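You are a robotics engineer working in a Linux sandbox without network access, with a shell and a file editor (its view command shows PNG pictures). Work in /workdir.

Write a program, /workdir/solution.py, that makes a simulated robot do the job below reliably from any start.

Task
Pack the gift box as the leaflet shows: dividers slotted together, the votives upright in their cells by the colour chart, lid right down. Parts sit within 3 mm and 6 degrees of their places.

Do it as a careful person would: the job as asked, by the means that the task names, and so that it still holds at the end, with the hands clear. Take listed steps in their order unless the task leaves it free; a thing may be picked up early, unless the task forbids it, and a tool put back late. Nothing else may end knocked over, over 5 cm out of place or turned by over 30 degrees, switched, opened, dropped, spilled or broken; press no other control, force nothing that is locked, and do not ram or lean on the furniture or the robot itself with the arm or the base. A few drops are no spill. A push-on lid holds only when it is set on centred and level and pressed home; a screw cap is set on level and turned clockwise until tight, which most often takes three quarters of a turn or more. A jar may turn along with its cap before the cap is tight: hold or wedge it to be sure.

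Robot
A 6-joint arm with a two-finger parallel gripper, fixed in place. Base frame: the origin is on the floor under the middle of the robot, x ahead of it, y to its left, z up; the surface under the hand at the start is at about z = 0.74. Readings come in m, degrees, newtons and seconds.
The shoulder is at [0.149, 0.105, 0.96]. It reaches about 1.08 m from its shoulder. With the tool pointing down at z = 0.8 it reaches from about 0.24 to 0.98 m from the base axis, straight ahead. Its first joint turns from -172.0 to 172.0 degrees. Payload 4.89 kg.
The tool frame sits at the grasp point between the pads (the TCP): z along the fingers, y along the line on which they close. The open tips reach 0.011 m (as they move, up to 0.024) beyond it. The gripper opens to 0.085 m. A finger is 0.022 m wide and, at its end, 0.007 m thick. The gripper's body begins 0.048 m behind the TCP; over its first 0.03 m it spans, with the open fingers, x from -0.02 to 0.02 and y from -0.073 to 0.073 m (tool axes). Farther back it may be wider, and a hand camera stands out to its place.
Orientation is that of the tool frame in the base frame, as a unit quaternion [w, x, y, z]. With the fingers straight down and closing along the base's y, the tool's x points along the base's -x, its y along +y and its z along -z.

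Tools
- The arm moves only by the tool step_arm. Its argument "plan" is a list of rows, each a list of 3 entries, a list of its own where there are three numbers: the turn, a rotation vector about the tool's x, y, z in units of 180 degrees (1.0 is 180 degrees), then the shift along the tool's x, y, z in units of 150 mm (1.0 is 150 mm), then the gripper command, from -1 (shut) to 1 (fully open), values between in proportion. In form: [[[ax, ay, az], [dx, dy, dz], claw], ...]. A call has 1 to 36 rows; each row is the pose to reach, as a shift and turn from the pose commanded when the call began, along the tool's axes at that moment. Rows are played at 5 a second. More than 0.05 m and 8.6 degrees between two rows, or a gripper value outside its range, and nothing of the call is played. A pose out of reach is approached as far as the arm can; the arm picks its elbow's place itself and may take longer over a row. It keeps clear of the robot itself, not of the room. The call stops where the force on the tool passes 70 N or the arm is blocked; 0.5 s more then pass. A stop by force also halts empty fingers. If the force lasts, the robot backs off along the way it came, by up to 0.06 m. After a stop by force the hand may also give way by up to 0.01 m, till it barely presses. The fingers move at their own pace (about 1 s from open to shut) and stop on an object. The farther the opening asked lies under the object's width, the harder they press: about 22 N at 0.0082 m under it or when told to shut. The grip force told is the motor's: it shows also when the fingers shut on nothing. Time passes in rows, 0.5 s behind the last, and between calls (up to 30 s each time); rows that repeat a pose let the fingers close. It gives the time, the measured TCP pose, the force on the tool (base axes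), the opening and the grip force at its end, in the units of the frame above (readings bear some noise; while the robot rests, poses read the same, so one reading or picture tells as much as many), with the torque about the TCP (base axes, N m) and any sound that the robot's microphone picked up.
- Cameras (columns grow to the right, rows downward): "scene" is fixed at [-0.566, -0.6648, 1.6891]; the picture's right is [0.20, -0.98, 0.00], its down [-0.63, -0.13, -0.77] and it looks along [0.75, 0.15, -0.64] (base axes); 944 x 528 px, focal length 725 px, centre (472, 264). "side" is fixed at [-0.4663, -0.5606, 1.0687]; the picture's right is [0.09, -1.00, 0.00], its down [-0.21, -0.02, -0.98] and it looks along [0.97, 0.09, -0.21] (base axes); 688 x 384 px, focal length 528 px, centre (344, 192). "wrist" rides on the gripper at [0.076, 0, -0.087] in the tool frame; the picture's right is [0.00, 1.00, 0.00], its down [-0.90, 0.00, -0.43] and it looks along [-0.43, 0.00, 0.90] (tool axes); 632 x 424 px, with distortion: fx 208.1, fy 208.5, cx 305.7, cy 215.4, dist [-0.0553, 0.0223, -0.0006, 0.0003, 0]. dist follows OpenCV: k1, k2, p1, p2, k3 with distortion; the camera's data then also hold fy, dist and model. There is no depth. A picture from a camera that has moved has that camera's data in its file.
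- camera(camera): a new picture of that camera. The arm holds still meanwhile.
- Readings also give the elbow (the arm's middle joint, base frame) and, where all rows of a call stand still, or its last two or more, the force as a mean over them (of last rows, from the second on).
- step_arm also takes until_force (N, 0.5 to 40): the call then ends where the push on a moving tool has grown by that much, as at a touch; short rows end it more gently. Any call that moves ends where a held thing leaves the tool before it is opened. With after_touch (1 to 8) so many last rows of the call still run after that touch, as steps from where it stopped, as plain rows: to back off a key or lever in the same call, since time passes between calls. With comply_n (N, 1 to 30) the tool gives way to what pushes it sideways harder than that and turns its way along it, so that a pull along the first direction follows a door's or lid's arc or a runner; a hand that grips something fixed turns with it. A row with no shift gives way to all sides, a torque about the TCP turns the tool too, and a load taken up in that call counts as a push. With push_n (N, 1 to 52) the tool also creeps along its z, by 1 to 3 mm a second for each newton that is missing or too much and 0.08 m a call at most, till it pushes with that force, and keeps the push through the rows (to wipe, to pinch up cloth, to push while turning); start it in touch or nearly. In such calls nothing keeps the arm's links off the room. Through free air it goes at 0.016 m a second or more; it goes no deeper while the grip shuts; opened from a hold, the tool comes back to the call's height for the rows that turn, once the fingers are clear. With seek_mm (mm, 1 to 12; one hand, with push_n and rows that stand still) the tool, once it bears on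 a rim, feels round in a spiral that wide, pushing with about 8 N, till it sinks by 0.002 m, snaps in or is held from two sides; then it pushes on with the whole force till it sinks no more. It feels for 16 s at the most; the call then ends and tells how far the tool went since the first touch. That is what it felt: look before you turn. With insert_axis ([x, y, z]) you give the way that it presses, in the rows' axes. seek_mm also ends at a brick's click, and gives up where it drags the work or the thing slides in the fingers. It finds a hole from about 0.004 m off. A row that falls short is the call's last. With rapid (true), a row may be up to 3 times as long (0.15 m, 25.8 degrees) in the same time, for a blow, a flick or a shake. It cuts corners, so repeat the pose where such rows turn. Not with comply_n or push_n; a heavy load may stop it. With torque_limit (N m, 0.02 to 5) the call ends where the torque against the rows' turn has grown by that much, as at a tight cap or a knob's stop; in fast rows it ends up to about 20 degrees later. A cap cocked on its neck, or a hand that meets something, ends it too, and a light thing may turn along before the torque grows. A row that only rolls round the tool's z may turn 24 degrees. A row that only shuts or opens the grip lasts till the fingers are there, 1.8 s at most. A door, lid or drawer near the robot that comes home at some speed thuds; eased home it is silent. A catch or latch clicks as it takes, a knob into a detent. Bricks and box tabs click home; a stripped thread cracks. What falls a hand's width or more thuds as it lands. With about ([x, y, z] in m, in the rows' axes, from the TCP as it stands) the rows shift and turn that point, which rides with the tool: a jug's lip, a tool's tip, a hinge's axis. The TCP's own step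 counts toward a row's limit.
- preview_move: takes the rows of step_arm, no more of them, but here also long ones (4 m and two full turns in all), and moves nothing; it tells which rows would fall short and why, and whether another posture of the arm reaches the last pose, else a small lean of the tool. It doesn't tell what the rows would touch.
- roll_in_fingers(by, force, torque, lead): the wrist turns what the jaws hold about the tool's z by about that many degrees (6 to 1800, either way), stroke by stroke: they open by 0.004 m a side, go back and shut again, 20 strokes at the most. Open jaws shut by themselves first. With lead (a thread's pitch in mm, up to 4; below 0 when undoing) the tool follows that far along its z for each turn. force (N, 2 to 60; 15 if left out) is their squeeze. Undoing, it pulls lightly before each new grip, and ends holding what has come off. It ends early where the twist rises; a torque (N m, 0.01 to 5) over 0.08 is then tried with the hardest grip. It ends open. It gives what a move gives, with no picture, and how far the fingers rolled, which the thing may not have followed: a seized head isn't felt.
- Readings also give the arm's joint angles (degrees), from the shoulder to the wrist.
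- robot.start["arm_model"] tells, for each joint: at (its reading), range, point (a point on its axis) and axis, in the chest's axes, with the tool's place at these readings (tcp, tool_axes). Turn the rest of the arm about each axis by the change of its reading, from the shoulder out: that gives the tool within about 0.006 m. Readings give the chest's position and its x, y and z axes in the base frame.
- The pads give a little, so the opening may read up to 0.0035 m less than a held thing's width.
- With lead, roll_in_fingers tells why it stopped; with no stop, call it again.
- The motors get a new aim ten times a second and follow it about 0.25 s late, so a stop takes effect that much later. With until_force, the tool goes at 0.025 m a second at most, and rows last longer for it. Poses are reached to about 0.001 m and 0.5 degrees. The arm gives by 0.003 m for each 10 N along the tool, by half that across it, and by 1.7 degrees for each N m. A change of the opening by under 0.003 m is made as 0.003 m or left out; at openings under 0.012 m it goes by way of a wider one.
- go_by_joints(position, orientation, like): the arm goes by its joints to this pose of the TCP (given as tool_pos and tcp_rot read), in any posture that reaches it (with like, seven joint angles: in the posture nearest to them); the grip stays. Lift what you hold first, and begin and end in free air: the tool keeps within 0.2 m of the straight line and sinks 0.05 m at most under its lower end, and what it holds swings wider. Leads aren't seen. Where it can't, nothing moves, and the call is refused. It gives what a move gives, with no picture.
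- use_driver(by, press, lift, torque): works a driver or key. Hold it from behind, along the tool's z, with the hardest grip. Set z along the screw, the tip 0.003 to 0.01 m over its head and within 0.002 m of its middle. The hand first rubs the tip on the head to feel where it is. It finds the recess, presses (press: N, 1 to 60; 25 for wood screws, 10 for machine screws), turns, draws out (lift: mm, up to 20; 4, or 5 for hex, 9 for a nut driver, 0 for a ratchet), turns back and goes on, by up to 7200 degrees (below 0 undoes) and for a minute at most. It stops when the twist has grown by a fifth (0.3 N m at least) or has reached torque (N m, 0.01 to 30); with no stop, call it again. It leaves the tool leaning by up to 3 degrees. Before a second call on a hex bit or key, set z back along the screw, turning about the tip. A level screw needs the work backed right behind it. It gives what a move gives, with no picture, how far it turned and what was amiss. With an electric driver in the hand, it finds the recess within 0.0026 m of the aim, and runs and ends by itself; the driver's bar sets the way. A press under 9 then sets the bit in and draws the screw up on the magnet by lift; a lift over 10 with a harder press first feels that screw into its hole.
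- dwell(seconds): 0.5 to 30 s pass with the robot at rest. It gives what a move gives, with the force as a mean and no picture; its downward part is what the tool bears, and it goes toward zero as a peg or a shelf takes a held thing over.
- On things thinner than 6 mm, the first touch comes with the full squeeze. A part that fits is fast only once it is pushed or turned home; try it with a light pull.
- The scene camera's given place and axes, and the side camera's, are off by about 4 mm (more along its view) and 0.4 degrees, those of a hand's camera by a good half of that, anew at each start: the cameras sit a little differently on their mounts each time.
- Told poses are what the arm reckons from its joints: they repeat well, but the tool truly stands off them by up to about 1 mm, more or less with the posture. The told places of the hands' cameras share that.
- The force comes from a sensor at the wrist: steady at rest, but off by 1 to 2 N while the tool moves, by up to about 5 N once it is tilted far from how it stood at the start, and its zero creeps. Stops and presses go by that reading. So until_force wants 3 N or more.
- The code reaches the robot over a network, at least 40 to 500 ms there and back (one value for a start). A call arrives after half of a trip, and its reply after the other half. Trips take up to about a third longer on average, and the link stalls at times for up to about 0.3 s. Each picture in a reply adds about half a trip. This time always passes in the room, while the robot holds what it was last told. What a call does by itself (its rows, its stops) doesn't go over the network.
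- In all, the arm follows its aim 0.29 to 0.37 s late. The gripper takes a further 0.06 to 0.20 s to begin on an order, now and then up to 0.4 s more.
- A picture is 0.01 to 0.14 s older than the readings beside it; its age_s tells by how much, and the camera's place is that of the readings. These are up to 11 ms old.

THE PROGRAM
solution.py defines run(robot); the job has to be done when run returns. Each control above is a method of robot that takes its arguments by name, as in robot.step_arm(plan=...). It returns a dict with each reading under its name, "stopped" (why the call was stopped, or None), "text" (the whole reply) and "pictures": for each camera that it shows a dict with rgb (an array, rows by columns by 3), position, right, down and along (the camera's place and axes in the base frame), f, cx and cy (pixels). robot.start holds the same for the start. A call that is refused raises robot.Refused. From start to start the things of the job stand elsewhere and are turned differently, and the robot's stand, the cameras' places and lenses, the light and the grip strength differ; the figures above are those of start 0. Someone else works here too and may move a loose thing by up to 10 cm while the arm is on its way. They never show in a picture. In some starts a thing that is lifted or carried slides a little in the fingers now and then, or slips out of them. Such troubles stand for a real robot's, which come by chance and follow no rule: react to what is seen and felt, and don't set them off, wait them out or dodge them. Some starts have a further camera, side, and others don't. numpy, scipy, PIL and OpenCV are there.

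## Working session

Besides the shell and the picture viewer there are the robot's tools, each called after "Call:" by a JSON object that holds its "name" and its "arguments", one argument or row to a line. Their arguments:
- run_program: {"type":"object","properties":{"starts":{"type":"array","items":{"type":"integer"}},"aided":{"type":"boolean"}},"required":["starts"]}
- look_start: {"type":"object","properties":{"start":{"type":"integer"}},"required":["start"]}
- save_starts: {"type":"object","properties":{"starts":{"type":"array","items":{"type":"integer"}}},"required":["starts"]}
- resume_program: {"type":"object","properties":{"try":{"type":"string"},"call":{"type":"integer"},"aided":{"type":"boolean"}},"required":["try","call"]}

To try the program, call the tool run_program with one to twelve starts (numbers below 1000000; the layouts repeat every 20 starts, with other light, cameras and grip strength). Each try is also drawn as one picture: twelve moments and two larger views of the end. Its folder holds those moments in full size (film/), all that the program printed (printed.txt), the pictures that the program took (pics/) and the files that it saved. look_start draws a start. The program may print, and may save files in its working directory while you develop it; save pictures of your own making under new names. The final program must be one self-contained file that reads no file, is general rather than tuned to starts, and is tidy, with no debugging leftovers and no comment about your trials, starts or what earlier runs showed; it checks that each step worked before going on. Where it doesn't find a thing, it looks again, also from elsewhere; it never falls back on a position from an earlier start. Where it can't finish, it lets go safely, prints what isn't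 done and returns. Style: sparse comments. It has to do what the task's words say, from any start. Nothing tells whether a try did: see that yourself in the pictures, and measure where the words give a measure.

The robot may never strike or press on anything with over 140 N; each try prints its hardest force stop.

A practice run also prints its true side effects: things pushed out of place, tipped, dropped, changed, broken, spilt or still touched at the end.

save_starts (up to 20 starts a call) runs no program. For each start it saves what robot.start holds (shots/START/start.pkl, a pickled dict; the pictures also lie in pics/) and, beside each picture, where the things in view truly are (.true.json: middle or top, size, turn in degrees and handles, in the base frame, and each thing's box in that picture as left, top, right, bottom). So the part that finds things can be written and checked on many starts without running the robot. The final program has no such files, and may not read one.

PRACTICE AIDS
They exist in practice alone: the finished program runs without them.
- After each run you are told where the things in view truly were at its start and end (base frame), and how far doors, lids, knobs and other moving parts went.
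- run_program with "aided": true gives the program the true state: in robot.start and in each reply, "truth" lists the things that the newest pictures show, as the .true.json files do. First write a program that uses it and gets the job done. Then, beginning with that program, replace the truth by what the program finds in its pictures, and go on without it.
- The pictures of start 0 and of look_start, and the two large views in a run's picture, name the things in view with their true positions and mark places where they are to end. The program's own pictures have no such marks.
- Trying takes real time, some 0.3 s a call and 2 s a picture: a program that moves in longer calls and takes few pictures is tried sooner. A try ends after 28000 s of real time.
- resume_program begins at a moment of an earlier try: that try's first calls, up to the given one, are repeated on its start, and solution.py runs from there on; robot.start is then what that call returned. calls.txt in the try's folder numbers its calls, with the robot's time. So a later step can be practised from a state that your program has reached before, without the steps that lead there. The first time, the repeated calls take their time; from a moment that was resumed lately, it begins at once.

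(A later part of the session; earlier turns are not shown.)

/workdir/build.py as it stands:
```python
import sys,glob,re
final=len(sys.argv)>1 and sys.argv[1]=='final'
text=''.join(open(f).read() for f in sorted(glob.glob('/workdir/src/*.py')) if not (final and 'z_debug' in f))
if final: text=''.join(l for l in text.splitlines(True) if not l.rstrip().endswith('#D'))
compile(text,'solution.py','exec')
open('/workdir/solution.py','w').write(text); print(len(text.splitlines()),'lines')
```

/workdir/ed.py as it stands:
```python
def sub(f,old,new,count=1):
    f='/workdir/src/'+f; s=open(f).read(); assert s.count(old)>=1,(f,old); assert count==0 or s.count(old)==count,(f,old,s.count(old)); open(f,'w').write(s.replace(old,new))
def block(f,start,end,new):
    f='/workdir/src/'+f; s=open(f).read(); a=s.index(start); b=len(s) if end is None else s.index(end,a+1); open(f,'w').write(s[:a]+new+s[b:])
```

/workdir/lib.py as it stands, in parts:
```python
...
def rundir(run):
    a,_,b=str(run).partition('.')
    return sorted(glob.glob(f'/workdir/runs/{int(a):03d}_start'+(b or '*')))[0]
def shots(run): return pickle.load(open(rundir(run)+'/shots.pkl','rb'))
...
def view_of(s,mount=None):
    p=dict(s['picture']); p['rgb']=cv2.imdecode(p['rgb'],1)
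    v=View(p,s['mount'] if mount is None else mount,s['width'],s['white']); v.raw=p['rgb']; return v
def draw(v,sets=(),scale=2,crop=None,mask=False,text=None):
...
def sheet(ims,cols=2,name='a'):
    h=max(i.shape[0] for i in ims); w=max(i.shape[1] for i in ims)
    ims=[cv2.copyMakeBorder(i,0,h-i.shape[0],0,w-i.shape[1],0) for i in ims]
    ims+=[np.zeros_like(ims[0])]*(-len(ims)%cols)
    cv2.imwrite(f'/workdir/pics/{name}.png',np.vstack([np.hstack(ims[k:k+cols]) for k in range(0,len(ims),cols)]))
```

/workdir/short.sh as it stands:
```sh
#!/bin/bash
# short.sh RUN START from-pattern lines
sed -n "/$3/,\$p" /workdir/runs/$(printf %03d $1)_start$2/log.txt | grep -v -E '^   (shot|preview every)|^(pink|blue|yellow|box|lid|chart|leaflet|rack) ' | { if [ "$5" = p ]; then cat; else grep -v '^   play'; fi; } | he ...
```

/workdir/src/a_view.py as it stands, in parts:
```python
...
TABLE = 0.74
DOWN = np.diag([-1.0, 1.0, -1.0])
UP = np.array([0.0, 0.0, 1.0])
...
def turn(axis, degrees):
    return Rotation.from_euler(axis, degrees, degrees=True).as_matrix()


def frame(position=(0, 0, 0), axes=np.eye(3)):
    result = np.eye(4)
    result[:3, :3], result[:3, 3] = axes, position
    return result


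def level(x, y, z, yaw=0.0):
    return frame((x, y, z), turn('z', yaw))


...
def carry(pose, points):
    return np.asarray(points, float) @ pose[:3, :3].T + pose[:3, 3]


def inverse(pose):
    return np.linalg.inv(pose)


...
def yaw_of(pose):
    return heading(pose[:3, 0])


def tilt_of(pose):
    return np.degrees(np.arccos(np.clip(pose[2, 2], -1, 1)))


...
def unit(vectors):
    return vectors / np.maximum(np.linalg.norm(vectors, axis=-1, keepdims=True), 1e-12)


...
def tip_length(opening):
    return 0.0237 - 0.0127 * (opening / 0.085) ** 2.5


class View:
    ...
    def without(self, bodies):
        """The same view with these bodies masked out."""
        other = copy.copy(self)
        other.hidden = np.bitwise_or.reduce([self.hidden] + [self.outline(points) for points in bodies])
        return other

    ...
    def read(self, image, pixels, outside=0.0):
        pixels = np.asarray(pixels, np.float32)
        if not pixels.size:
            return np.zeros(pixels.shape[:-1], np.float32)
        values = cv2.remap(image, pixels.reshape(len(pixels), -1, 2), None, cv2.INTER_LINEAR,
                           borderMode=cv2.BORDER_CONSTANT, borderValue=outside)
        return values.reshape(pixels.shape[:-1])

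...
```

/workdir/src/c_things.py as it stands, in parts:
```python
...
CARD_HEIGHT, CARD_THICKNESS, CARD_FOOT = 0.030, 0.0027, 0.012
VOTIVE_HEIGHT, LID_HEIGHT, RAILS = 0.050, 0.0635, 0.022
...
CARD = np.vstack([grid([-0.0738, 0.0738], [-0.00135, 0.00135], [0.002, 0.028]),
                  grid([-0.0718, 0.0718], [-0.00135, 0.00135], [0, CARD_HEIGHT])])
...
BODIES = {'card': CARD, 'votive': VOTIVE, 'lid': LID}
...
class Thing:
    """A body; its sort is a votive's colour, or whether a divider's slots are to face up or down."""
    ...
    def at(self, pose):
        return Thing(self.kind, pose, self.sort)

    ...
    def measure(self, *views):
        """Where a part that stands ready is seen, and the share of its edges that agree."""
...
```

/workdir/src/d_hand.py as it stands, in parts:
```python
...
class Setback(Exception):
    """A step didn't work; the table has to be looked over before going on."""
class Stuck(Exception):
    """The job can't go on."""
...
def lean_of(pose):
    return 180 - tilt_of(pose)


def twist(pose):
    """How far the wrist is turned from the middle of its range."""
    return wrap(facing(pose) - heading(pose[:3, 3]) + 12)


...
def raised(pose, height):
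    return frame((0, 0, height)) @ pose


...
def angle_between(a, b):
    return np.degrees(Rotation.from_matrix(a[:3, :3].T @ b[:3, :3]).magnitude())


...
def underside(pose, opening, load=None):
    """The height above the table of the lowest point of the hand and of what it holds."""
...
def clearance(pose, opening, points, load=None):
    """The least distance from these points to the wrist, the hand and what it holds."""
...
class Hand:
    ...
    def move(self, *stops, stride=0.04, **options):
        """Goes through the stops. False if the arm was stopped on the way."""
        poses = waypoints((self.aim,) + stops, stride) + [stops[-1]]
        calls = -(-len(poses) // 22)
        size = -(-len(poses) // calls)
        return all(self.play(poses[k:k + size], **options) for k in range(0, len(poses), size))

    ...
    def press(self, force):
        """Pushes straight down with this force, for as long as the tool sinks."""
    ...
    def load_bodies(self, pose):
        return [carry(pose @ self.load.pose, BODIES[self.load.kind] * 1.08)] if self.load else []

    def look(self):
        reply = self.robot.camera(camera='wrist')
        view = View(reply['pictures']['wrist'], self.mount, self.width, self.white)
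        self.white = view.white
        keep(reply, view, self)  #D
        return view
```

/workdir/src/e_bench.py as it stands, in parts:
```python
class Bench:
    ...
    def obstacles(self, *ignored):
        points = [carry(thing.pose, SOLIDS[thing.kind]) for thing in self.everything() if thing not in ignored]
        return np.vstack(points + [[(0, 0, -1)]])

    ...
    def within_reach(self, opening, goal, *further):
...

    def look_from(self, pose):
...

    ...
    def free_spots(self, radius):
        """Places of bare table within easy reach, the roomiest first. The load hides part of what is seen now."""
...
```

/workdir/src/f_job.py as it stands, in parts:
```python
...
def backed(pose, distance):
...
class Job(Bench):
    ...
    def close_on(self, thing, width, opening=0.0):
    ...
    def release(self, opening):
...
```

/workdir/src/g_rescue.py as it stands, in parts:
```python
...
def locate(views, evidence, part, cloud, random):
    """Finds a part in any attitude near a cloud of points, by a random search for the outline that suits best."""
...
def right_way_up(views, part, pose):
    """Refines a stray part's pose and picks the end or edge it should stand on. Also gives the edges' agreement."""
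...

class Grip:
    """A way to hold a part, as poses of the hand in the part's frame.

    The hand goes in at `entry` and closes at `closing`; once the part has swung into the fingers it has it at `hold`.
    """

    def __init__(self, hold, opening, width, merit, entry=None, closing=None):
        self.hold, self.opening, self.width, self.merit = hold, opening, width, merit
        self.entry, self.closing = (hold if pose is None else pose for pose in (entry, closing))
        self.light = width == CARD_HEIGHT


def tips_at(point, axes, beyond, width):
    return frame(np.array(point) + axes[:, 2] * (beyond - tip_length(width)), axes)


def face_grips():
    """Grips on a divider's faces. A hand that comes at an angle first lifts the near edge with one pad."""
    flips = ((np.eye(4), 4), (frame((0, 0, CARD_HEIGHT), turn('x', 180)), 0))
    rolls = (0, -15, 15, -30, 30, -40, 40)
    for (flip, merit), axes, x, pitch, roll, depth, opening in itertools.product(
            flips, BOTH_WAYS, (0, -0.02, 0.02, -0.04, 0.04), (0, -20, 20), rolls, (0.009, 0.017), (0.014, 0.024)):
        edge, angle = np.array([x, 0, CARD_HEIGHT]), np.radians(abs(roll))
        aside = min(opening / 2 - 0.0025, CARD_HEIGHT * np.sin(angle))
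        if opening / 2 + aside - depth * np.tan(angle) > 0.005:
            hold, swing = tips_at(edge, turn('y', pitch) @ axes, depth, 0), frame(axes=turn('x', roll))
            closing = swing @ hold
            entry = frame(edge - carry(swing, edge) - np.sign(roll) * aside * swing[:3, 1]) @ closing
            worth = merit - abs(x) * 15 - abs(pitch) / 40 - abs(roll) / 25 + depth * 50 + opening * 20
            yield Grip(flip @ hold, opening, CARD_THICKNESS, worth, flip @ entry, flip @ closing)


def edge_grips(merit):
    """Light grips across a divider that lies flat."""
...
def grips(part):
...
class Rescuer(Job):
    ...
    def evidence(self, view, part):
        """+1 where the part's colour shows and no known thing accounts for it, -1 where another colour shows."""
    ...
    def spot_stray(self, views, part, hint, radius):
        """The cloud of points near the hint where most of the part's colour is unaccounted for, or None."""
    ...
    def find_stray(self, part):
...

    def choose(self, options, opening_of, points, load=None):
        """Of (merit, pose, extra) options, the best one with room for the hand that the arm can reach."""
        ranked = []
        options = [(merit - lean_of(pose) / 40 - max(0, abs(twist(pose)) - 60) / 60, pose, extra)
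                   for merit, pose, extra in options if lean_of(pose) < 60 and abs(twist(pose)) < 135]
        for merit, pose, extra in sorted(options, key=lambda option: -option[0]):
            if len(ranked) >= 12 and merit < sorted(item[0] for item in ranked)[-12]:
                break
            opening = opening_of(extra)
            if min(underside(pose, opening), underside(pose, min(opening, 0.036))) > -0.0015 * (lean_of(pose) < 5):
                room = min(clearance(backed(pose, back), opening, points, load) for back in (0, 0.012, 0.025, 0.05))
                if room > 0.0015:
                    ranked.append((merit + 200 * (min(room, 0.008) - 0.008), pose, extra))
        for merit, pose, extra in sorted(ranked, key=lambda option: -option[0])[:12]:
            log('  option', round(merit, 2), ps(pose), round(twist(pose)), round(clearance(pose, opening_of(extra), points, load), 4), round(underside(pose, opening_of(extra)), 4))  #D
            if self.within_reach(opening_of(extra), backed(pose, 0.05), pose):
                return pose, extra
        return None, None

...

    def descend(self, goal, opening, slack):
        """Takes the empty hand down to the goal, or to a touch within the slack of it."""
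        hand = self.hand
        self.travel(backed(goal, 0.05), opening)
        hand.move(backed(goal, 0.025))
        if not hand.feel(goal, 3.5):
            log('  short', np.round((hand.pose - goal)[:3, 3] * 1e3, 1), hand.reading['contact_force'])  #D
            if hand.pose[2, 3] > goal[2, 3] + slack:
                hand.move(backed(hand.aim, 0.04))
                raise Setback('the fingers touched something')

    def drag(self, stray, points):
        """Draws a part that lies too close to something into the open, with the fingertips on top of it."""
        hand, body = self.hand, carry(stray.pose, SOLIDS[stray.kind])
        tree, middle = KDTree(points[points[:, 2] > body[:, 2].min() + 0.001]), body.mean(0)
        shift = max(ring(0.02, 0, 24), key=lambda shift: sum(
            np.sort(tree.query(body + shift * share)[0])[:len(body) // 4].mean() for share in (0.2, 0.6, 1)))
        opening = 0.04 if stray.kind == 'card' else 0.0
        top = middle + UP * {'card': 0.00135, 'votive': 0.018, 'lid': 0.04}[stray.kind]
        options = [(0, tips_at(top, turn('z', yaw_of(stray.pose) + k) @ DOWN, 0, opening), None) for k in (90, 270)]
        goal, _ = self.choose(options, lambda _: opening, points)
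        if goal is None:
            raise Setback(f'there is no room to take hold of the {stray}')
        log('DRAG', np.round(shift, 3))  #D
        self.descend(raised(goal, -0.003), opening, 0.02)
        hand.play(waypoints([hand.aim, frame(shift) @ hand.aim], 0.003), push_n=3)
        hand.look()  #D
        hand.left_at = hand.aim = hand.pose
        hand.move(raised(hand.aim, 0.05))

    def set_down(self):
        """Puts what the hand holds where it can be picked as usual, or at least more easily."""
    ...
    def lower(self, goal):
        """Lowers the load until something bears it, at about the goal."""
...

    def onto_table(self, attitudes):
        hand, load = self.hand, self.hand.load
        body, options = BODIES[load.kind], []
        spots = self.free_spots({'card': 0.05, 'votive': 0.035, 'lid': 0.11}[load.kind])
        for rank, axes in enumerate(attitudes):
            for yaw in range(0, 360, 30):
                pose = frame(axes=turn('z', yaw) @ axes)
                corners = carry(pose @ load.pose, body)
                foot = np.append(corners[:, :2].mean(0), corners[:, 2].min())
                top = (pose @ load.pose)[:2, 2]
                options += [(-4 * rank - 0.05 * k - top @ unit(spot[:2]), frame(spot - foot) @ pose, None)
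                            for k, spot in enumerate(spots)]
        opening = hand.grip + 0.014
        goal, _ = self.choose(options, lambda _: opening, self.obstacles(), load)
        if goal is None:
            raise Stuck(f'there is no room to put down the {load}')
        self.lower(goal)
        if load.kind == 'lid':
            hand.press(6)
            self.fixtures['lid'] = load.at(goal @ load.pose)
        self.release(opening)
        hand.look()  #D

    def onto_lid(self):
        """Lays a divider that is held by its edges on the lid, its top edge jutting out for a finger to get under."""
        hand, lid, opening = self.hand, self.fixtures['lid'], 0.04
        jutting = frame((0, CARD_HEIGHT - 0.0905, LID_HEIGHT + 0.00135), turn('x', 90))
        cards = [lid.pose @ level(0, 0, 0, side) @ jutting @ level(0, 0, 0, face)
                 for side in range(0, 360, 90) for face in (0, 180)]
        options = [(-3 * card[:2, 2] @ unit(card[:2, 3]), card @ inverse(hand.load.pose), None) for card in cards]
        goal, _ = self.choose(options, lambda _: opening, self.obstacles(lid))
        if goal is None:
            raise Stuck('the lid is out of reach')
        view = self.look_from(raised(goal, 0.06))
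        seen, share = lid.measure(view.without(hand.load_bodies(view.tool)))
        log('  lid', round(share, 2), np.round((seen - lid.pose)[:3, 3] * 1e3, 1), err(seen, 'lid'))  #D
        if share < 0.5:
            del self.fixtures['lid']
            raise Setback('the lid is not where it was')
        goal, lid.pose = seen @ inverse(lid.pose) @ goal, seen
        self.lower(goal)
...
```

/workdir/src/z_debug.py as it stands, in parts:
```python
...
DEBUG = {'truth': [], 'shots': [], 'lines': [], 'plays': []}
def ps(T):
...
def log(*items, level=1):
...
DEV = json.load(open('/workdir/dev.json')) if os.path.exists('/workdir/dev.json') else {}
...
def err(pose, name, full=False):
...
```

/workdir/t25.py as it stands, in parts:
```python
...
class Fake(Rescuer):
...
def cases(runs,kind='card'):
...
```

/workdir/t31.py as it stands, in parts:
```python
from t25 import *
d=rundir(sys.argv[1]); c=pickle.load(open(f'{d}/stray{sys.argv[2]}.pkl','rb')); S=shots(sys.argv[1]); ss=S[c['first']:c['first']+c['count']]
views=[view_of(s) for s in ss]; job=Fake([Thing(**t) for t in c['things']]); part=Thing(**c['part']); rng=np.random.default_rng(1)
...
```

```bash
cd /workdir && grep -n -E 'STRAY|GRIP|  grip|short|SETBACK|shot' runs/025_start43/log.txt | awk '/lean 16/{f=1} f' | grep -v -E '^[0-9]+:   shot' | head -14 | cut -c1-150;  grep -E 'GRIP|shot|STRAY' runs/025_start43/log.txt | grep -A2 -B2 'lean 16 roll 15' | head -6 | cut -c1-150; grep -E 'GRIP|shot|STRAY|  grip' runs/025_start41/log.txt | grep -A4 'lean 50' | tr '\n' ' ' | cut -c1-1200
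```

```text
546:GRIP  3.73 0.024 [0.04  0.    0.045] lean 16 roll 15
554:  grip 0.0108 35.0
557:SETBACK the grip missed the divider (slots up) 484.1
627:STRAY divider (slots up) (0.5283,-0.2529,0.7402) yaw -51.05 tilt 9.1  [-0.5 -0.6  0. ] yaw 0.1 tilt 11]
630:GRIP  5.03 0.024 [-0.02   0.     0.037] lean 9 roll 0
638:  grip 0.0116 34.9
641:SETBACK the grip missed the divider (slots up) 561.2
711:STRAY divider (slots up) (0.5316,-0.2504,0.7396) yaw 128.93 tilt 6.4  [-0.2 -0.6  0.5] yaw 0.1 tilt 8]
714:GRIP  5.33 0.024 [0.    0.    0.037] lean 6 roll 0
722:  grip 0.0112 34.8
725:SETBACK the grip missed the divider (slots up) 638.0
789:STRAY divider (slots up) (0.5356,-0.2472,0.7408) yaw -50.99 tilt 0.2  [-0.6  0.3 -0.8] yaw -0.0 tilt 0]
792:GRIP  4.03 0.024 [-0.02   0.     0.045] lean 15 roll 15
800:  grip 0.0112 34.6
   shot 107
STRAY divider (slots up) (0.5267,-0.2547,0.7412) yaw -50.74 tilt 1.2  [-0.4 -0.2 -1.1] yaw -0.3 tilt 0]
GRIP  3.73 0.024 [0.04  0.    0.045] lean 16 roll 15
   shot 108
   shot 109
GRIP  3.73 0.024 [0.    0.    0.037] lean 50 roll 40    shot 46    shot 47   grip 0.0028 16.9    shot 48 -- GRIP  3.73 0.024 [0.    0.    0.037] lean 50 roll 40    shot 102    shot 103   grip 0.0028 16.5    shot 104 -- GRIP  3.73 0.024 [0.    0.    0.037] lean 50 roll 40    shot 115    shot 116   grip 0.0032 16.8    shot 117 -- GRIP  3.73 0.024 [0.    0.    0.037] lean 50 roll 40    shot 146    shot 147   grip 0.0032 17.0    shot 148 -- GRIP  3.73 0.024 [0.    0.    0.037] lean 50 roll 40    shot 221    shot 222   grip 0.0032 18.1    shot 223 
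```

```bash
cd /workdir && python3 - <<'E'
from lib import *
A=shots('25.43'); B=shots('25.41')
sheet([draw(view_of(s),scale=1,text=t) for s,t in [(A[106],'43 #106'),(A[108],'43 #108'),(A[109],'43 #109'),(B[115],'41 #115'),(B[116],'41 #116'),(B[117],'41 #117')]],3)
E
grep -A14 'shot 117$' runs/025_start41/log.txt | cut -c1-170
```

```text
   shot 117
   play 2 {} 435.4 (0.5826,-0.0311,0.8601) yaw 86.38 tilt 129.9 miss [ 0.3 -0.  -0.5] 0.1 [-0.3, 0.7, -1.4] 0.0024 
   play 10 {} 437.7 (0.5199,-0.1584,0.8801) yaw 115.98 tilt 177.9 miss [3.  6.1 0.1] 2.38 [1.0, -0.6, -0.5] 0.0 stopped in row 9: the held thing left the tool; the comman
SETBACK the divider (slots up) slipped out of the fingers 437.7
   play 9 {} 440.2 (0.4811,-0.2034,1.0900) yaw 157.04 tilt 180.0 miss [0.3 0.  0. ] 0.02 [0.3, -0.3, -0.1] 0.0853 
   shot 118
   play 8 {} 442.7 (0.3696,-0.3689,1.0901) yaw 135.08 tilt 180.0 miss [ 0.1 -0.2  0.1] 0.01 [0.8, -0.3, -0.6] 0.0853 
   shot 119
   play 9 {} 445.3 (0.1529,-0.4989,1.0903) yaw 107.25 tilt 179.8 miss [-0.3  0.1  0.3] 0.24 [0.8, -0.2, -0.6] 0.0853 
   shot 120
box 0.52 (0.3695,-0.3687,0.7400) yaw 72.00 tilt 0.0
lid 0.73 (0.7095,-0.0387,0.7400) yaw 84.00 tilt 0.0
rack 0.66 (0.5442,-0.2179,0.7400) yaw 30.00 tilt 0.0
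chart 0.84 (0.3790,-0.8410,0.7400) yaw -128.00 tilt 0.0
leaflet 0.95 (0.5530,-0.5680,0.7400) yaw -135.00 tilt 0.0
```

View /workdir/pics/a.png

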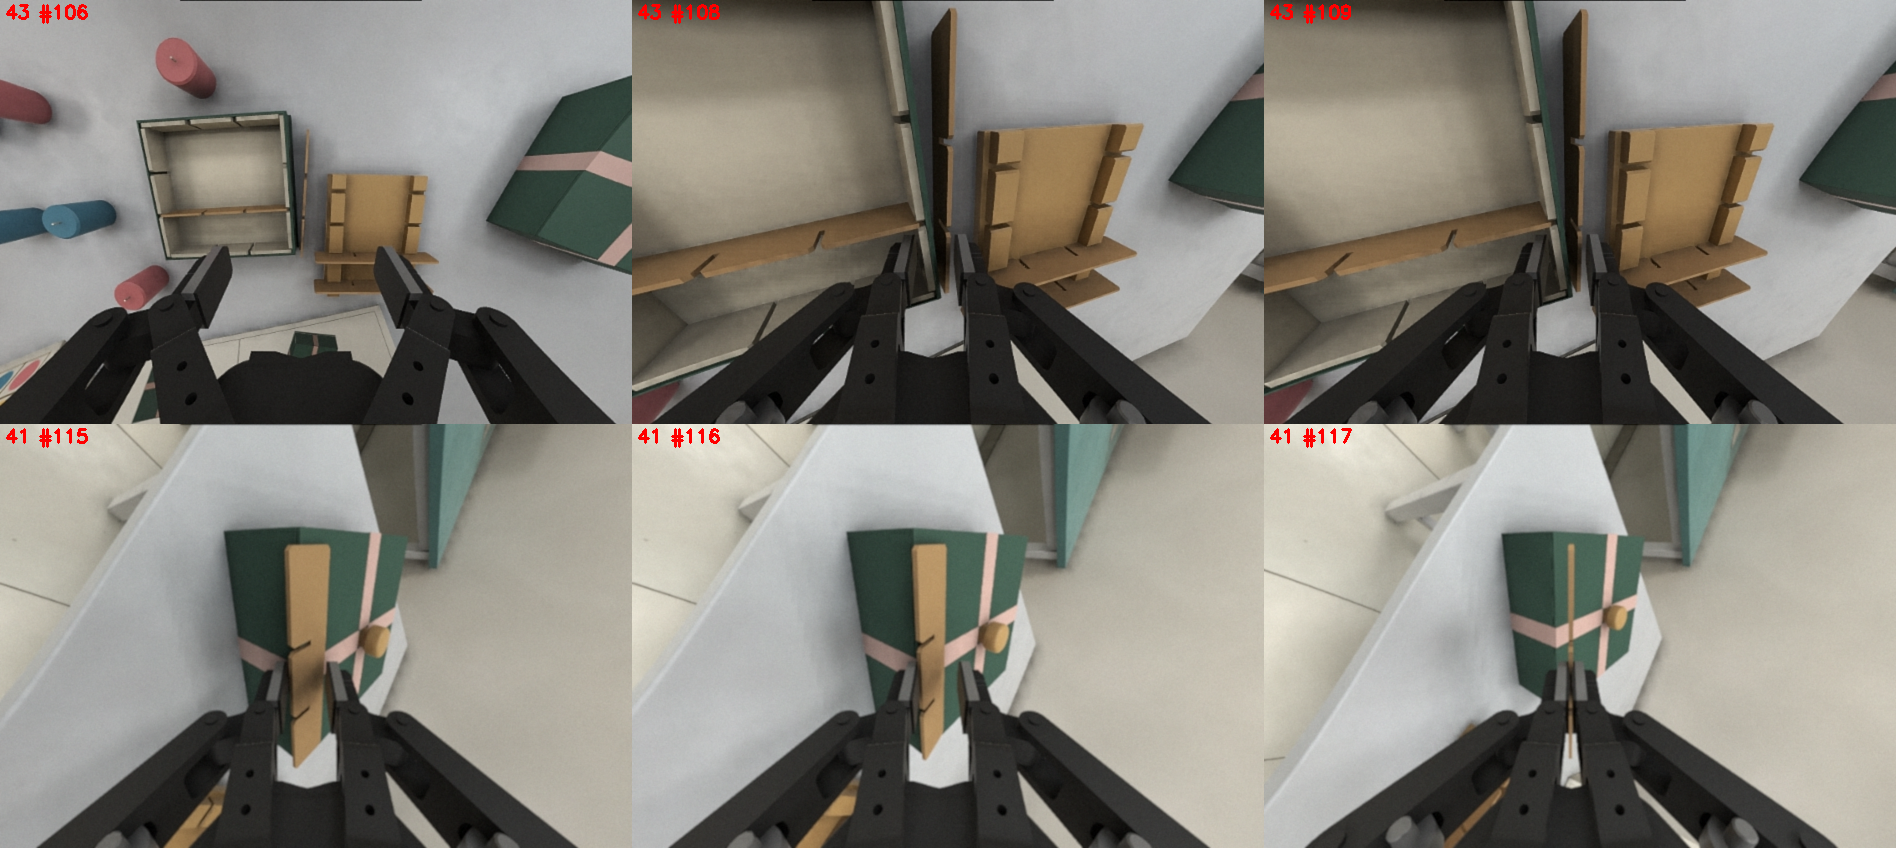

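```bash
cd /workdir && cat > t32.py <<'E'
from lib import *
import re
for d in sorted(glob.glob(f'runs/{int(sys.argv[1]):03d}_*')):
    S=None; L=open(d+'/log.txt').read().split('\n')
    for i,l in enumerate(L):
        if l.startswith('GRIP') and 'roll 4' in l and 'lean 50' in l:
            S=S or pickle.load(open(d+'/shots.pkl','rb'))
            ks=[int(x.split()[1]) for x in L[i:i+40] if x.startswith('   shot')][:3]; ks=[ks[0]-1]+ks
            out=[]; c0=None
            for k in ks:
                v=view_of(S[k]); T=S[k]['truth']
                lid=[t for t in T if t['name']=='gift lid']; cs=[t for t in T if t['name']=='card divider' and t['centre'][2]>.8]
                if not cs: out.append('-'); continue
                c=np.array(cs[0]['centre'])
                if c0 is None: c0,l0=c,np.array(lid[0]['centre']); out.append(''); continue
                inward=unit(v.tool[:3,2]*(1,1,0)); loc=(inverse(v.tool)@[*c,1])[:3]
                out.append(f"in {(c-c0)@inward*1e3:.0f} up {(c-c0)[2]*1e3:.0f} tilt {cs[0]['tilt']} lid {(lid[0]['centre']-l0)@inward*1e3 if lid else 0:.0f}" if k!=ks[-1] else f"depth {(tip_length(0)+.015-loc[2])*1e3:.1f} y {loc[1]*1e3:.1f} tilt {cs[0]['tilt']} lid {(lid[0]['centre']-l0)@inward*1e3 if lid else 0:.0f}")
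            print(d[-2:],' | '.join(out),[x for x in L[i:i+20] if x.startswith('  grip') or 'short' in x])
E
python3 t32.py 25
```

```text
40  | in 2 up 0 tilt 90 lid 2 | in 6 up 3 tilt 79 lid 4 | depth 8.2 y -0.7 tilt 50 lid 5 ['  grip 0.0027 37.0']
40  | in 1 up 0 tilt 90 lid 1 | in 5 up 3 tilt 78 lid 3 | depth 9.9 y -0.4 tilt 50 lid 2 ['  grip 0.0027 37.1']
41  | in 2 up 0 tilt 90 lid 1 | in 5 up 4 tilt 77 lid 2 | depth 9.4 y 0.2 tilt 50 lid 4 ['  grip 0.0028 16.9']
41  | in 1 up 0 tilt 90 lid 1 | in 5 up 4 tilt 77 lid 2 | depth -247.0 y 215.9 tilt 90 lid 2 ['  grip 0.0028 16.5']
41  | in 2 up 0 tilt 90 lid 1 | in 5 up 3 tilt 78 lid 2 | depth 9.4 y -0.3 tilt 50 lid 2 ['  grip 0.0032 16.8']
41  | in 1 up 0 tilt 90 lid 1 | in 4 up 3 tilt 78 lid 2 | depth 8.8 y 0.1 tilt 50 lid 3 ['  grip 0.0032 17.0']
41  | in 1 up 0 tilt 90 lid 2 | in 5 up 3 tilt 78 lid 3 | depth 8.5 y -0.1 tilt 50 lid 4 ['  grip 0.0032 18.1']
43  | in 1 up 0 tilt 90 lid 2 | in 2 up 4 tilt 77 lid 2 | depth 9.9 y -0.2 tilt 50 lid 2 ['  short [-1.   0.2  0.8] [-0.8, -0.6, 2.4]', '  grip 0.0024 28.9']
46  | in 2 up 0 tilt 90 lid 1 | in 5 up 3 tilt 79 lid 3 | depth 9.5 y -0.8 tilt 50 lid 4 ['  grip 0.0028 32.9']
46  | in 2 up 0 tilt 90 lid 3 | in 5 up 3 tilt 79 lid 3 | depth 10.3 y -0.4 tilt 50 lid 5 ['  grip 0.0028 33.2']
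46  | in 2 up 0 tilt 90 lid 2 | in 6 up 3 tilt 79 lid 4 | depth 8.3 y -1.0 tilt 51 lid 5 ['  grip 0.0028 33.1']
49  | in 1 up 0 tilt 90 lid 1 | in 4 up 4 tilt 77 lid 2 | depth 8.8 y 0.5 tilt 50 lid 2 ['  grip 0.0027 33.3']
50  | in 2 up 0 tilt 90 lid 2 | in 5 up 3 tilt 102 lid 4 | depth 9.0 y -0.3 tilt 130 lid 2 ['  grip 0.003 32.4']
50  | in 3 up 0 tilt 90 lid 3 | in 5 up 3 tilt 102 lid 4 | depth 9.9 y -0.4 tilt 130 lid 4 ['  grip 0.003 32.1']
50  | in 2 up 0 tilt 90 lid 2 | in 5 up 3 tilt 101 lid 3 | depth 8.6 y -1.1 tilt 129 lid 2 ['  grip 0.003 32.7']
```

```bash
cd /workdir && python3 - <<'E'
import sys; sys.path.insert(0,'/workdir')
from ed import *
block('g_rescue.py','class Grip:','def tips_at','''class Grip:
    """A way to take hold of a part or to let go of it, as poses of the hand.

    The hand goes in at `entry` and closes at `closing`; once the part has swung into the fingers it has it at `hold`.
    """

    def __init__(self, hold, opening, width, merit, entry=None, closing=None):
        self.hold, self.opening, self.width, self.merit = hold, opening, width, merit
        self.entry, self.closing = (hold if pose is None else pose for pose in (entry, closing))

    def on(self, pose):
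        return Grip(pose @ self.hold, self.opening, self.width, self.merit, pose @ self.entry, pose @ self.closing)

    def ease(self):
        return self.merit - lean_of(self.entry) / 40 - max(0, abs(twist(self.entry)) - 60) / 60

    def room(self, points, load):
        """How far the hand stays from the points on its way in; 0 if the table or they are in the fingers' way."""
        lowest = min(underside(self.entry, opening) for opening in (self.opening, min(self.opening, 0.036)))
        if lowest < -0.0015 * (lean_of(self.entry) < 5) or clearance(self.closing, self.width, points) <= 0:
            return 0.0
        return min(clearance(backed(self.entry, back), self.opening, points, load) for back in (0, 0.012, 0.025, 0.05))


''')
sub('g_rescue.py',"yield Grip(flip @ hold, opening, CARD_THICKNESS, worth, flip @ entry, flip @ closing)","yield Grip(hold, opening, CARD_THICKNESS, worth, entry, closing).on(flip)")
block('g_rescue.py','    def choose(','    def descend','''    def choose(self, options, points, load=None):
        """The best of these grips that leaves room for the hand and that the arm can reach, or None."""
        options = [grip for grip in options if lean_of(grip.entry) < 60 and abs(twist(grip.entry)) < 135]
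        ranked = []
        for grip in sorted(options, key=Grip.ease, reverse=True):
            if len(ranked) == 12 and grip.ease() < ranked[-1][0]:
                break
            room = grip.room(points, load)
            if room > 0.0015:
                ranked.append((grip.ease() - 200 * max(0.008 - room, 0), grip))
                ranked = sorted(ranked, key=lambda item: -item[0])[:12]
        for _, grip in ranked:
            log('  option', round(_, 2), ps(grip.entry), round(twist(grip.entry)), round(grip.room(points, load), 4))  #D
            if self.within_reach(grip.opening, backed(grip.entry, 0.05), grip.entry):
                return grip
        return None

    def rescue(self, part):
        DEBUG['rescuing'] = True  #D
        hand, stray = self.hand, self.find_stray(part)
        log('STRAY', stray, ps(stray.pose), err(stray.pose, stray.kind).split('[truth-est')[-1])  #D
        points = self.obstacles()
        self.loose.append(stray)
        grip = self.choose([grip.on(stray.pose) for grip in grips(stray)], points)
        if grip is None:
            self.drag(stray, points)
            return
        by_edges = grip.width == CARD_HEIGHT
        log('GRIP', 'light' if by_edges else '', round(grip.merit, 2), grip.opening, np.round((inverse(stray.pose) @ grip.hold)[:3, 3], 3), 'lean', round(lean_of(grip.entry)), 'roll', round(angle_between(grip.hold, grip.entry)))  #D
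        self.descend(grip.entry, grip.opening, 0.005)
        hand.look()  #D
        hand.move(hand.aim @ inverse(grip.entry) @ grip.closing, stride=0.005)
        hand.look()  #D
        self.close_on(stray, grip.width, grip.width - 0.002 if by_edges else 0.0)
        hand.load.pose = inverse(grip.hold) @ stray.pose
        hand.move(backed(hand.aim, 0.05), stride=0.012)
        hand.look()  #D
        self.set_down()
        DEBUG['rescuing'] = False  #D

''')
block('g_rescue.py',"        top = middle + UP *","        log('DRAG'",'''        top = middle + UP * {'card': CARD_THICKNESS / 2 + CARD_HEIGHT / 2 * abs(stray.pose[2, 2]), 'votive': 0.018, 'lid': 0.04}[stray.kind]
        touches = [tips_at(top, turn('z', yaw_of(stray.pose) + k) @ DOWN, 0, opening) for k in (90, 270)]
        grip = self.choose([Grip(pose, opening, opening, 0) for pose in touches], points)
        if grip is None:
            raise Setback(f'there is no room to take hold of the {stray}')
''')
sub('g_rescue.py',"self.descend(raised(goal, -0.003), opening, 0.02)","self.descend(raised(grip.entry, -0.003), opening, 0.02)")
sub('g_rescue.py',"        hand.left_at = hand.aim = hand.pose\n","        hand.left_at, hand.aim, hand.unsure = hand.pose, hand.pose, True\n")
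block('g_rescue.py','    def onto_table',None,'''    def onto_table(self, attitudes):
        hand, load, options = self.hand, self.hand.load, []
        spots = self.free_spots({'card': 0.05, 'votive': 0.035, 'lid': 0.11}[load.kind])
        for (rank, axes), yaw in itertools.product(enumerate(attitudes), range(0, 360, 30)):
            pose = frame(axes=turn('z', yaw) @ axes)
            corners = carry(pose @ load.pose, BODIES[load.kind])
            foot, top = np.append(corners[:, :2].mean(0), corners[:, 2].min()), (pose @ load.pose)[:3, 2]
            options += [Grip(frame(spot - foot) @ pose, hand.grip + 0.014, hand.grip,
                             -4 * rank - 0.05 * k - top[:2] @ unit(spot[:2])) for k, spot in enumerate(spots)]
        grip = self.choose(options, self.obstacles(), load)
        if grip is None:
            raise Stuck(f'there is no room to put down the {load}')
        self.lower(grip.hold)
        if load.kind == 'lid':
            hand.press(6)
            self.fixtures['lid'] = load.at(grip.hold @ load.pose)
        self.release(grip.opening)
        hand.look()  #D

    def onto_lid(self):
        """Lays a divider that is held by its edges on the lid, its top edge jutting out for a finger to get under."""
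        hand, lid = self.hand, self.fixtures['lid']
        jutting = frame((0, CARD_HEIGHT - 0.0925, LID_HEIGHT + CARD_THICKNESS / 2), turn('x', 90))
        cards = [lid.pose @ level(0, 0, 0, side) @ jutting @ level(0, 0, 0, face)
                 for side in range(0, 360, 90) for face in (0, 180)]
        grip = self.choose([Grip(card @ inverse(hand.load.pose), 0.04, hand.grip, -3 * card[:2, 2] @ unit(card[:2, 3]))
                            for card in cards], self.obstacles(lid))
        if grip is None:
            raise Stuck('the lid is out of reach')
        view = self.look_from(raised(grip.hold, 0.06))
        seen, share = lid.measure(view.without(hand.load_bodies(view.tool)))
        log('  lid', round(share, 2), np.round((seen - lid.pose)[:3, 3] * 1e3, 1), err(seen, 'lid'))  #D
        if share < 0.5:
            del self.fixtures['lid']
            raise Setback('the lid is not where it was')
        goal, lid.pose = seen @ inverse(lid.pose) @ grip.hold, seen
        self.lower(goal)
        self.release(grip.opening)
        hand.look()  #D
''')
E
cat > t33.py <<'E'
from t25 import *
Fake.within_reach=lambda *a: True
for name,views,job,part,c,un in cases(eval(sys.argv[1])):
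    rng=np.random.default_rng(1)
    cloud=job.spot_stray(views,part,c['spot'],0.2)
    if cloud is None: continue
    pose,share=right_way_up(views,part,locate(views,[job.evidence(v,part) for v in views],part,cloud,rng))
    t0=time.time(); g=job.choose([g.on(pose) for g in grips(part.at(pose))],job.obstacles())
    print(name,f'z{(pose[2,3]-TABLE)*1e3:.0f} t{tilt_of(pose):.0f}',g and (g.opening,g.width,np.round((inverse(pose)@g.hold)[:3,3],3).tolist(),round(lean_of(g.entry)),round(angle_between(g.hold,g.entry)),round(g.room(job.obstacles(),None),4)),round(time.time()-t0,1))
E
python3 t33.py '[25]' | grep -v z65 | cut -c1-120 | head -40; python3 t33.py '[23]' | grep z65
```

```text
025_start40/stray25.pkl z23 t90 None 0.5
025_start40/stray64.pkl z0 t1 (0.024, 0.0027, [0.02, 0.0, 0.045], 31, 30, np.float64(0.0015)) 1.6
025_start40/stray95.pkl z1 t1 (0.014, 0.0027, [0.0, -0.0, 0.037], 1, 0, np.float64(0.0059)) 0.7
025_start40/stray122.pkl z40 t0 (0.024, 0.0027, [0.0, 0.0, 0.037], 0, 0, np.float64(0.0155)) 0.2
025_start40/stray149.pkl z28 t95 (0.037, 0.03, [-0.02, 0.019, 0.015], 14, 0, np.float64(0.0081)) 0.4
025_start41/stray25.pkl z24 t91 (0.046, 0.03, [0.04, -0.019, 0.015], 17, 0, np.float64(0.0104)) 0.3
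025_start41/stray69.pkl z1 t90 None 0.1
025_start41/stray81.pkl z1 t90 (0.046, 0.03, [0.04, 0.022, 0.015], 0, 0, np.float64(0.0055)) 0.1
025_start41/stray125.pkl z20 t88 (0.046, 0.03, [0.0, 0.019, 0.015], 15, 0, np.float64(0.0081)) 0.2
025_start41/stray173.pkl z1 t1 (0.014, 0.0027, [0.0, -0.0, 0.037], 1, 0, np.float64(0.0088)) 0.2
025_start41/stray200.pkl z22 t95 (0.046, 0.03, [0.04, -0.019, 0.015], 16, 0, np.float64(0.0175)) 0.2
025_start43/stray25.pkl z28 t105 (0.046, 0.03, [-0.0, -0.019, 0.015], 20, 0, np.float64(0.0082)) 0.2
025_start43/stray73.pkl z22 t0 (0.024, 0.0027, [0.0, 0.0, 0.037], 0, 0, np.float64(0.0123)) 0.1
025_start43/stray104.pkl z1 t1 (0.014, 0.0027, [0.04, -0.0, 0.037], 16, 15, np.float64(0.0021)) 0.7
025_start43/stray138.pkl z-0 t6 None 0.4
025_start43/stray155.pkl z1 t0 None 0.3
025_start43/stray172.pkl z0 t8 None 0.4
025_start43/stray189.pkl z-0 t7 None 0.4
025_start43/stray206.pkl z1 t6 None 0.4
025_start43/stray234.pkl z-0 t6 None 0.3
025_start43/stray269.pkl z0 t7 None 0.4
025_start46/stray25.pkl z23 t90 (0.046, 0.03, [0.04, -0.019, 0.015], 0, 0, np.float64(0.0065)) 0.2
025_start46/stray69.pkl z29 t108 (0.037, 0.03, [-0.0, 0.019, 0.015], 24, 0, np.float64(0.0084)) 0.1
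025_start46/stray162.pkl z1 t90 None 0.2
025_start46/stray174.pkl z1 t90 (0.046, 0.03, [0.04, 0.02, 0.015], 0, 0, np.float64(0.0049)) 0.2
025_start49/stray29.pkl z22 t0 (0.014, 0.0027, [-0.02, 0.0, 0.037], 0, 0, np.float64(0.01)) 0.2
025_start49/stray56.pkl z42 t0 (0.024, 0.0027, [0.0, 0.0, 0.037], 0, 0, np.float64(0.0176)) 0.1
025_start49/stray87.pkl z1 t1 (0.024, 0.0027, [-0.02, 0.0, 0.037], 1, 0, np.float64(0.0118)) 0.2
025_start49/stray114.pkl z29 t94 (0.046, 0.03, [-0.04, -0.019, 0.015], 15, 0, np.float64(0.0061)) 0.4
025_start50/stray33.pkl z22 t0 (0.024, 0.0027, [-0.0, -0.0, 0.037], 0, 0, np.float64(0.0168)) 0.1
025_start50/stray68.pkl z23 t91 (0.046, 0.03, [0.04, -0.022, 0.015], 8, 0, np.float64(0.0067)) 0.3
025_start50/stray112.pkl z43 t96 (0.046, 0.03, [0.0, -0.022, 0.015], 6, 0, np.float64(0.0069)) 0.6
025_start50/stray156.pkl z40 t89 (0.037, 0.03, [-0.04, 0.019, 0.015], 1, 0, np.float64(0.0077)) 0.5
023_start47/stray62.pkl z65 t90 (0.024, 0.0027, [0.0, -0.0, 0.037], 50, 40, np.float64(0.0074)) 0.2
023_start48/stray39.pkl z65 t90 (0.024, 0.0027, [0.0, 0.0, 0.037], 50, 40, np.float64(0.0067)) 0.2
```

```bash
cd /workdir && grep -A4 -m1 STRAY runs/025_start40/log.txt | cut -c1-150; cat > t34.py <<'E'
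from t25 import *
d=rundir(sys.argv[1]); c=pickle.load(open(f'{d}/stray{sys.argv[2]}.pkl','rb')); S=shots(sys.argv[1]); ss=S[c['first']:c['first']+c['count']]
views=[view_of(s) for s in ss]; job=Fake([Thing(**t) for t in c['things']]); part=Thing(**c['part']); rng=np.random.default_rng(1)
cloud=job.spot_stray(views,part,c['spot'],0.2); pose,share=right_way_up(views,part,locate(views,[job.evidence(v,part) for v in views],part,cloud,rng))
print(ps(pose)); P=job.obstacles(); R=[]
for g in edge_grips(0):
    w=g.on(pose)
    if lean_of(w.entry)<60 and abs(twist(w.entry))<135: R.append((round(min(clearance(backed(w.entry,b),w.opening,P) for b in (0,.012,.025,.05)),4),round(clearance(w.closing,w.width,P),4),g.opening,np.round(g.hold[:3,3],4).tolist(),round(twist(w.entry))))
for r in sorted(R,reverse=True)[:6]: print(r)
sheet([draw(v,[(carry(pose,CARD),(255,0,0)),(P,(0,0,255))],1.3) for v in views[:2]],2)
E
python3 t34.py 25.40 25
```

```text
STRAY divider (slots up) (0.5312,-0.2375,0.7633) yaw -118.43 tilt 90.0  [-0.4 -0.4 -0.3] yaw -0.6 tilt 90]
  option 2.03 (0.5444,-0.2446,0.7821) yaw 61.57 tilt 180.0 -82 0.0059 0.0211
   preview every row is in reach
GRIP light 2.82 0.046 [ 0.    -0.019  0.015] lean 0 roll 0
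   play 22 {} 112.8 (0.5443,-0.2446,0.8323) yaw 61.49 tilt 180.0 miss [-0.1  0.   0.2] 0.07 [-0.9, -0.5, -0.2] 0.046 
(0.5312,-0.2375,0.7633) yaw 61.56 tilt 90.0
(np.float64(0.0063), np.float64(0.0), 0.046, [0.04, 0.0218, 0.015], 94)
(np.float64(0.0063), np.float64(0.0), 0.046, [0.04, 0.0218, 0.015], -86)
(np.float64(0.0063), np.float64(0.0), 0.046, [0.04, 0.0203, 0.015], 94)
(np.float64(0.0063), np.float64(0.0), 0.046, [0.04, 0.0203, 0.015], -86)
(np.float64(0.0063), np.float64(0.0), 0.046, [0.04, 0.0188, 0.015], 94)
(np.float64(0.0063), np.float64(0.0), 0.046, [0.04, 0.0188, 0.015], -86)
```

View /workdir/pics/a.png

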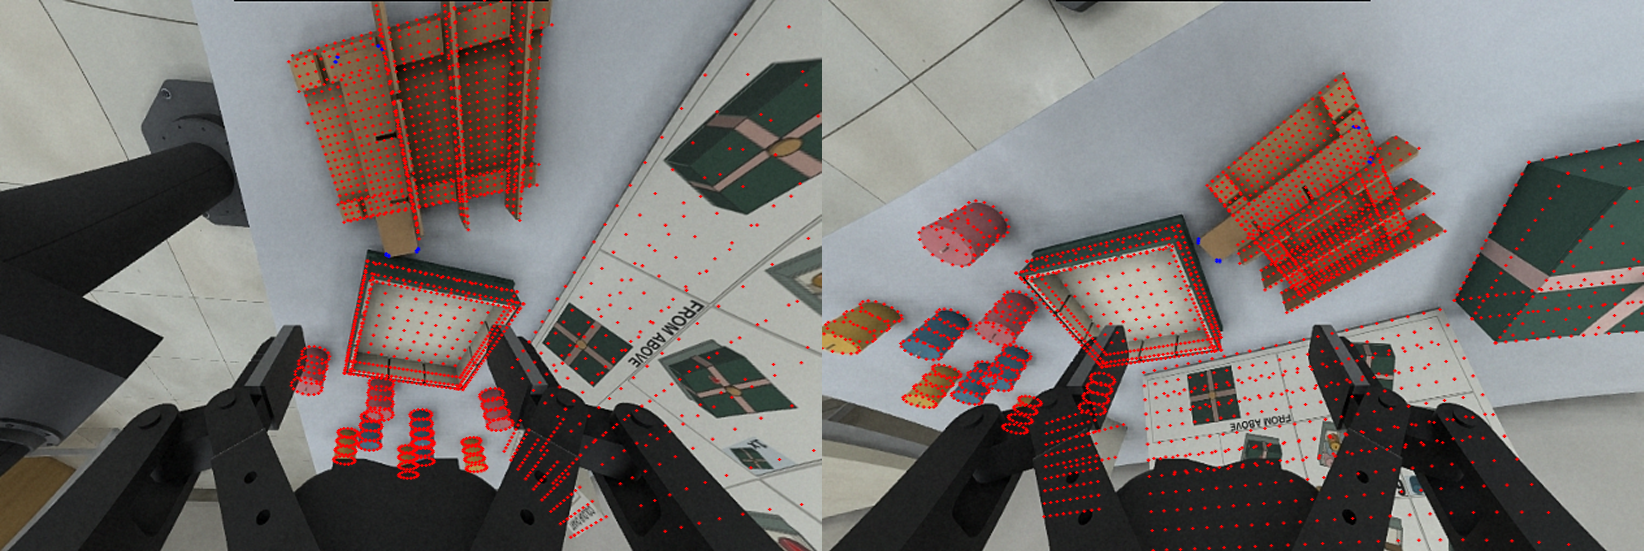

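```bash
cd /workdir && grep DROPPED runs/025_start40/log.txt runs/025_start43/log.txt; cat > callat.sh <<'E'
#!/bin/bash
# callat.sh RUN START TIME
awk -v t=$3 '{ if (match($0,/[0-9]+\.[0-9]+ ?s/)) { v=substr($0,RSTART,RLENGTH)+0; if (v>=t && n<3) {print substr($0,1,100); n++} } }' /workdir/runs/$(printf %03d $1)_start$2/calls.txt
E
chmod +x callat.sh; head -3 runs/025_start40/calls.txt | cut -c1-150; ./callat.sh 25 40 68; ./callat.sh 25 43 405; echo '{"drop": [], "stop": true}' > dev.json; python3 build.py
```

```text
runs/025_start40/log.txt:DROPPED divider (slots up) 0.11 67.4
runs/025_start40/log.txt:DROPPED divider (slots up) 0.47 393.7
runs/025_start40/log.txt:DROPPED divider (slots up) 0.69 514.6
runs/025_start40/log.txt:DROPPED divider (slots up) 0.93 634.2
runs/025_start43/log.txt:DROPPED divider (slots up) 0.26 67.7
runs/025_start43/log.txt:DROPPED divider (slots up) 0.12 251.0
runs/025_start43/log.txt:DROPPED divider (slots up) 0.49 431.4
1 1.8 s step_arm
2 5.4 s step_arm
3 5.5 s camera
42 68.8 s step_arm
43 73.0 s step_arm
44 73.1 s camera
255 405.9 s step_arm
256 407.5 s step_arm
257 409.1 s step_arm
1780 lines
```

Call:
{"name": "resume_program", "arguments": {
  "try": "025_start40",
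  "call": 43,
  "aided": true
}}

```text
start 40: the program ran to its end; ended at 356 s after 183 calls; force stops 0; side effects: none; picture: runs/026_start40/film.png
truly, at the start (base frame, m): gift box middle [0.46, -0.407, 0.76], turned -144.0 degrees; card divider middle [0.534, -0.214, 0.767], turned -118.0 degrees; card divider middle [0.569, -0.233, 0.767], turned -118.0 degrees; card divider middle [0.604, -0.252, 0.767], turned -118.0 degrees; card divider middle [0.64, -0.271, 0.767], turned -118.0 degrees; votive middle [0.305, -0.37, 0.768], turned -127.0 degrees; votive middle [0.328, -0.479, 0.768], turned 71.0 degrees; votive middle [0.443, -0.618, 0.768], turned 114.0 degrees; votive middle [0.244, -0.547, 0.768], turned 35.0 degrees; votive middle [0.316, -0.596, 0.768], turned 55.0 degrees; votive middle [0.271, -0.66, 0.768], turned -171.0 degrees; votive middle [0.165, -0.565, 0.768], turned 159.0 degrees; votive middle [0.207, -0.697, 0.768], turned 175.0 degrees; votive middle [0.327, -0.752, 0.768], turned 95.0 degrees; gift lid middle [0.841, -0.164, 0.782], turned 123.0 degrees
truly, at the end (base frame, m): gift box middle [0.46, -0.407, 0.76], turned -144.0 degrees; card divider middle [0.534, -0.215, 0.767], turned -118.0 degrees; card divider middle [0.57, -0.234, 0.767], turned -118.0 degrees; card divider middle [0.604, -0.252, 0.767], turned -118.0 degrees; card divider middle [0.639, -0.271, 0.767], turned -118.0 degrees; votive middle [0.305, -0.37, 0.768], turned -127.0 degrees; votive middle [0.328, -0.479, 0.768], turned 71.0 degrees; votive middle [0.443, -0.618, 0.768], turned 114.0 degrees; votive middle [0.244, -0.547, 0.768], turned 35.0 degrees; votive middle [0.316, -0.596, 0.768], turned 55.0 degrees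; votive middle [0.271, -0.66, 0.768], turned -171.0 degrees; votive middle [0.165, -0.565, 0.768], turned 159.0 degrees; votive middle [0.207, -0.697, 0.768], turned 175.0 degrees; votive middle [0.327, -0.752, 0.768], turned 95.0 degrees; gift lid middle [0.843, -0.162, 0.782], turned 123.0 degrees; divider rack middle [0.587, -0.243, 0.751], turned -118.0 degrees
all is ready again
```

```bash
cd /workdir && python3 summ.py 26; ./short.sh 26 40 STRAY 60 n 150 | grep -E 'STRAY|DRAG|GRIP|refit rack|short|grip'
```

```text
40 [z23 t90 e1] grip50/40 [z1 t90 e1] pinch [z65 t90 e1] grip50/40
STRAY divider (slots up) (0.5308,-0.2372,0.7633) yaw 61.72 tilt 90.0  [-0.1 -0.7 -0.3] yaw -0.7 tilt 90]
GRIP  -0.67 0.024 [ 0.    -0.    -0.015] lean 50 roll 40
  short [-0.7  0.8  1.6] [-0.6, 0.1, 0.9]
  grip 0.0025 37.3
  refit rack 0.56 shift [-0.1 -0.   0. ] 2.02 #34 [truth-est [ 0.2 -0.9  0. ] yaw -0.0 tilt 0]
STRAY divider (slots up) (0.6706,-0.0637,0.7413) yaw 120.19 tilt 90.0  [-0.6 -0.7 -0.3] yaw -0.2 tilt 90]
GRIP light 2.67 0.046 [-0.    -0.02   0.015] lean 0 roll 0
  grip 0.03 11.9
  refit rack 0.51 shift [0.1 0.  0. ] 2.0 #51 [truth-est [ 0.1 -0.9  0. ] yaw -0.0 tilt 0]
STRAY divider (slots up) (0.7892,-0.1967,0.8048) yaw -56.78 tilt 90.0  [-0.6 -0.1  0.2] yaw -0.2 tilt 90]
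GRIP  3.73 0.024 [0.    0.    0.037] lean 50 roll 40
  grip 0.0025 37.2
  refit rack 0.59 shift [-0.  -0.1  0. ] -0.01 #61 [truth-est [ 0.1 -0.9  0. ] yaw 0.0 tilt 0]
  refit rack 0.54 shift [-0.1 -0.   0. ] 1.97 #69 [truth-est [ 0.2 -0.9  0. ] yaw 0.0 tilt 0]
```

```bash
cd /workdir && python3 - <<'E'
import sys; sys.path.insert(0,'/workdir')
from ed import *
sub('g_rescue.py',"        if grip is None:\n            self.drag","        if DEV.pop('drag', 0): grip = None  #D\n        if grip is None:\n            self.drag")
E
echo '{"drop": [], "stop": true, "drag": 1}' > dev.json; python3 build.py
```

```text
1781 lines
```

Call:
{"name": "resume_program", "arguments": {
  "try": "025_start40",
  "call": 43,
  "aided": true
}}

```text
start 40: the program ran to its end; ended at 406 s after 216 calls; force stops 0; side effects: none; picture: runs/027_start40/film.png
truly, at the start (base frame, m): gift box middle [0.46, -0.407, 0.76], turned -144.0 degrees; card divider middle [0.534, -0.214, 0.767], turned -118.0 degrees; card divider middle [0.569, -0.233, 0.767], turned -118.0 degrees; card divider middle [0.604, -0.252, 0.767], turned -118.0 degrees; card divider middle [0.64, -0.271, 0.767], turned -118.0 degrees; votive middle [0.305, -0.37, 0.768], turned -127.0 degrees; votive middle [0.328, -0.479, 0.768], turned 71.0 degrees; votive middle [0.443, -0.618, 0.768], turned 114.0 degrees; votive middle [0.244, -0.547, 0.768], turned 35.0 degrees; votive middle [0.316, -0.596, 0.768], turned 55.0 degrees; votive middle [0.271, -0.66, 0.768], turned -171.0 degrees; votive middle [0.165, -0.565, 0.768], turned 159.0 degrees; votive middle [0.207, -0.697, 0.768], turned 175.0 degrees; votive middle [0.327, -0.752, 0.768], turned 95.0 degrees; gift lid middle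 [0.841, -0.164, 0.782], turned 123.0 degrees
truly, at the end (base frame, m): gift box middle [0.46, -0.407, 0.76], turned -144.0 degrees; card divider middle [0.534, -0.214, 0.767], turned -118.0 degrees; card divider middle [0.57, -0.234, 0.767], turned -118.0 degrees; card divider middle [0.604, -0.252, 0.767], turned -118.0 degrees; card divider middle [0.639, -0.271, 0.767], turned -118.0 degrees; votive middle [0.305, -0.37, 0.768], turned -127.0 degrees; votive middle [0.328, -0.479, 0.768], turned 71.0 degrees; votive middle [0.443, -0.618, 0.768], turned 114.0 degrees; votive middle [0.244, -0.547, 0.768], turned 35.0 degrees; votive middle [0.316, -0.596, 0.768], turned 55.0 degrees; votive middle [0.271, -0.66, 0.768], turned -171.0 degrees; votive middle [0.165, -0.565, 0.768], turned 159.0 degrees; votive middle [0.207, -0.697, 0.768], turned 175.0 degrees; votive middle [0.327, -0.752, 0.768], turned 95.0 degrees; gift lid middle [0.843, -0.162, 0.782], turned 123.0 degrees; divider rack middle [0.587, -0.243, 0.751], turned -118.0 degrees
all is ready again
```

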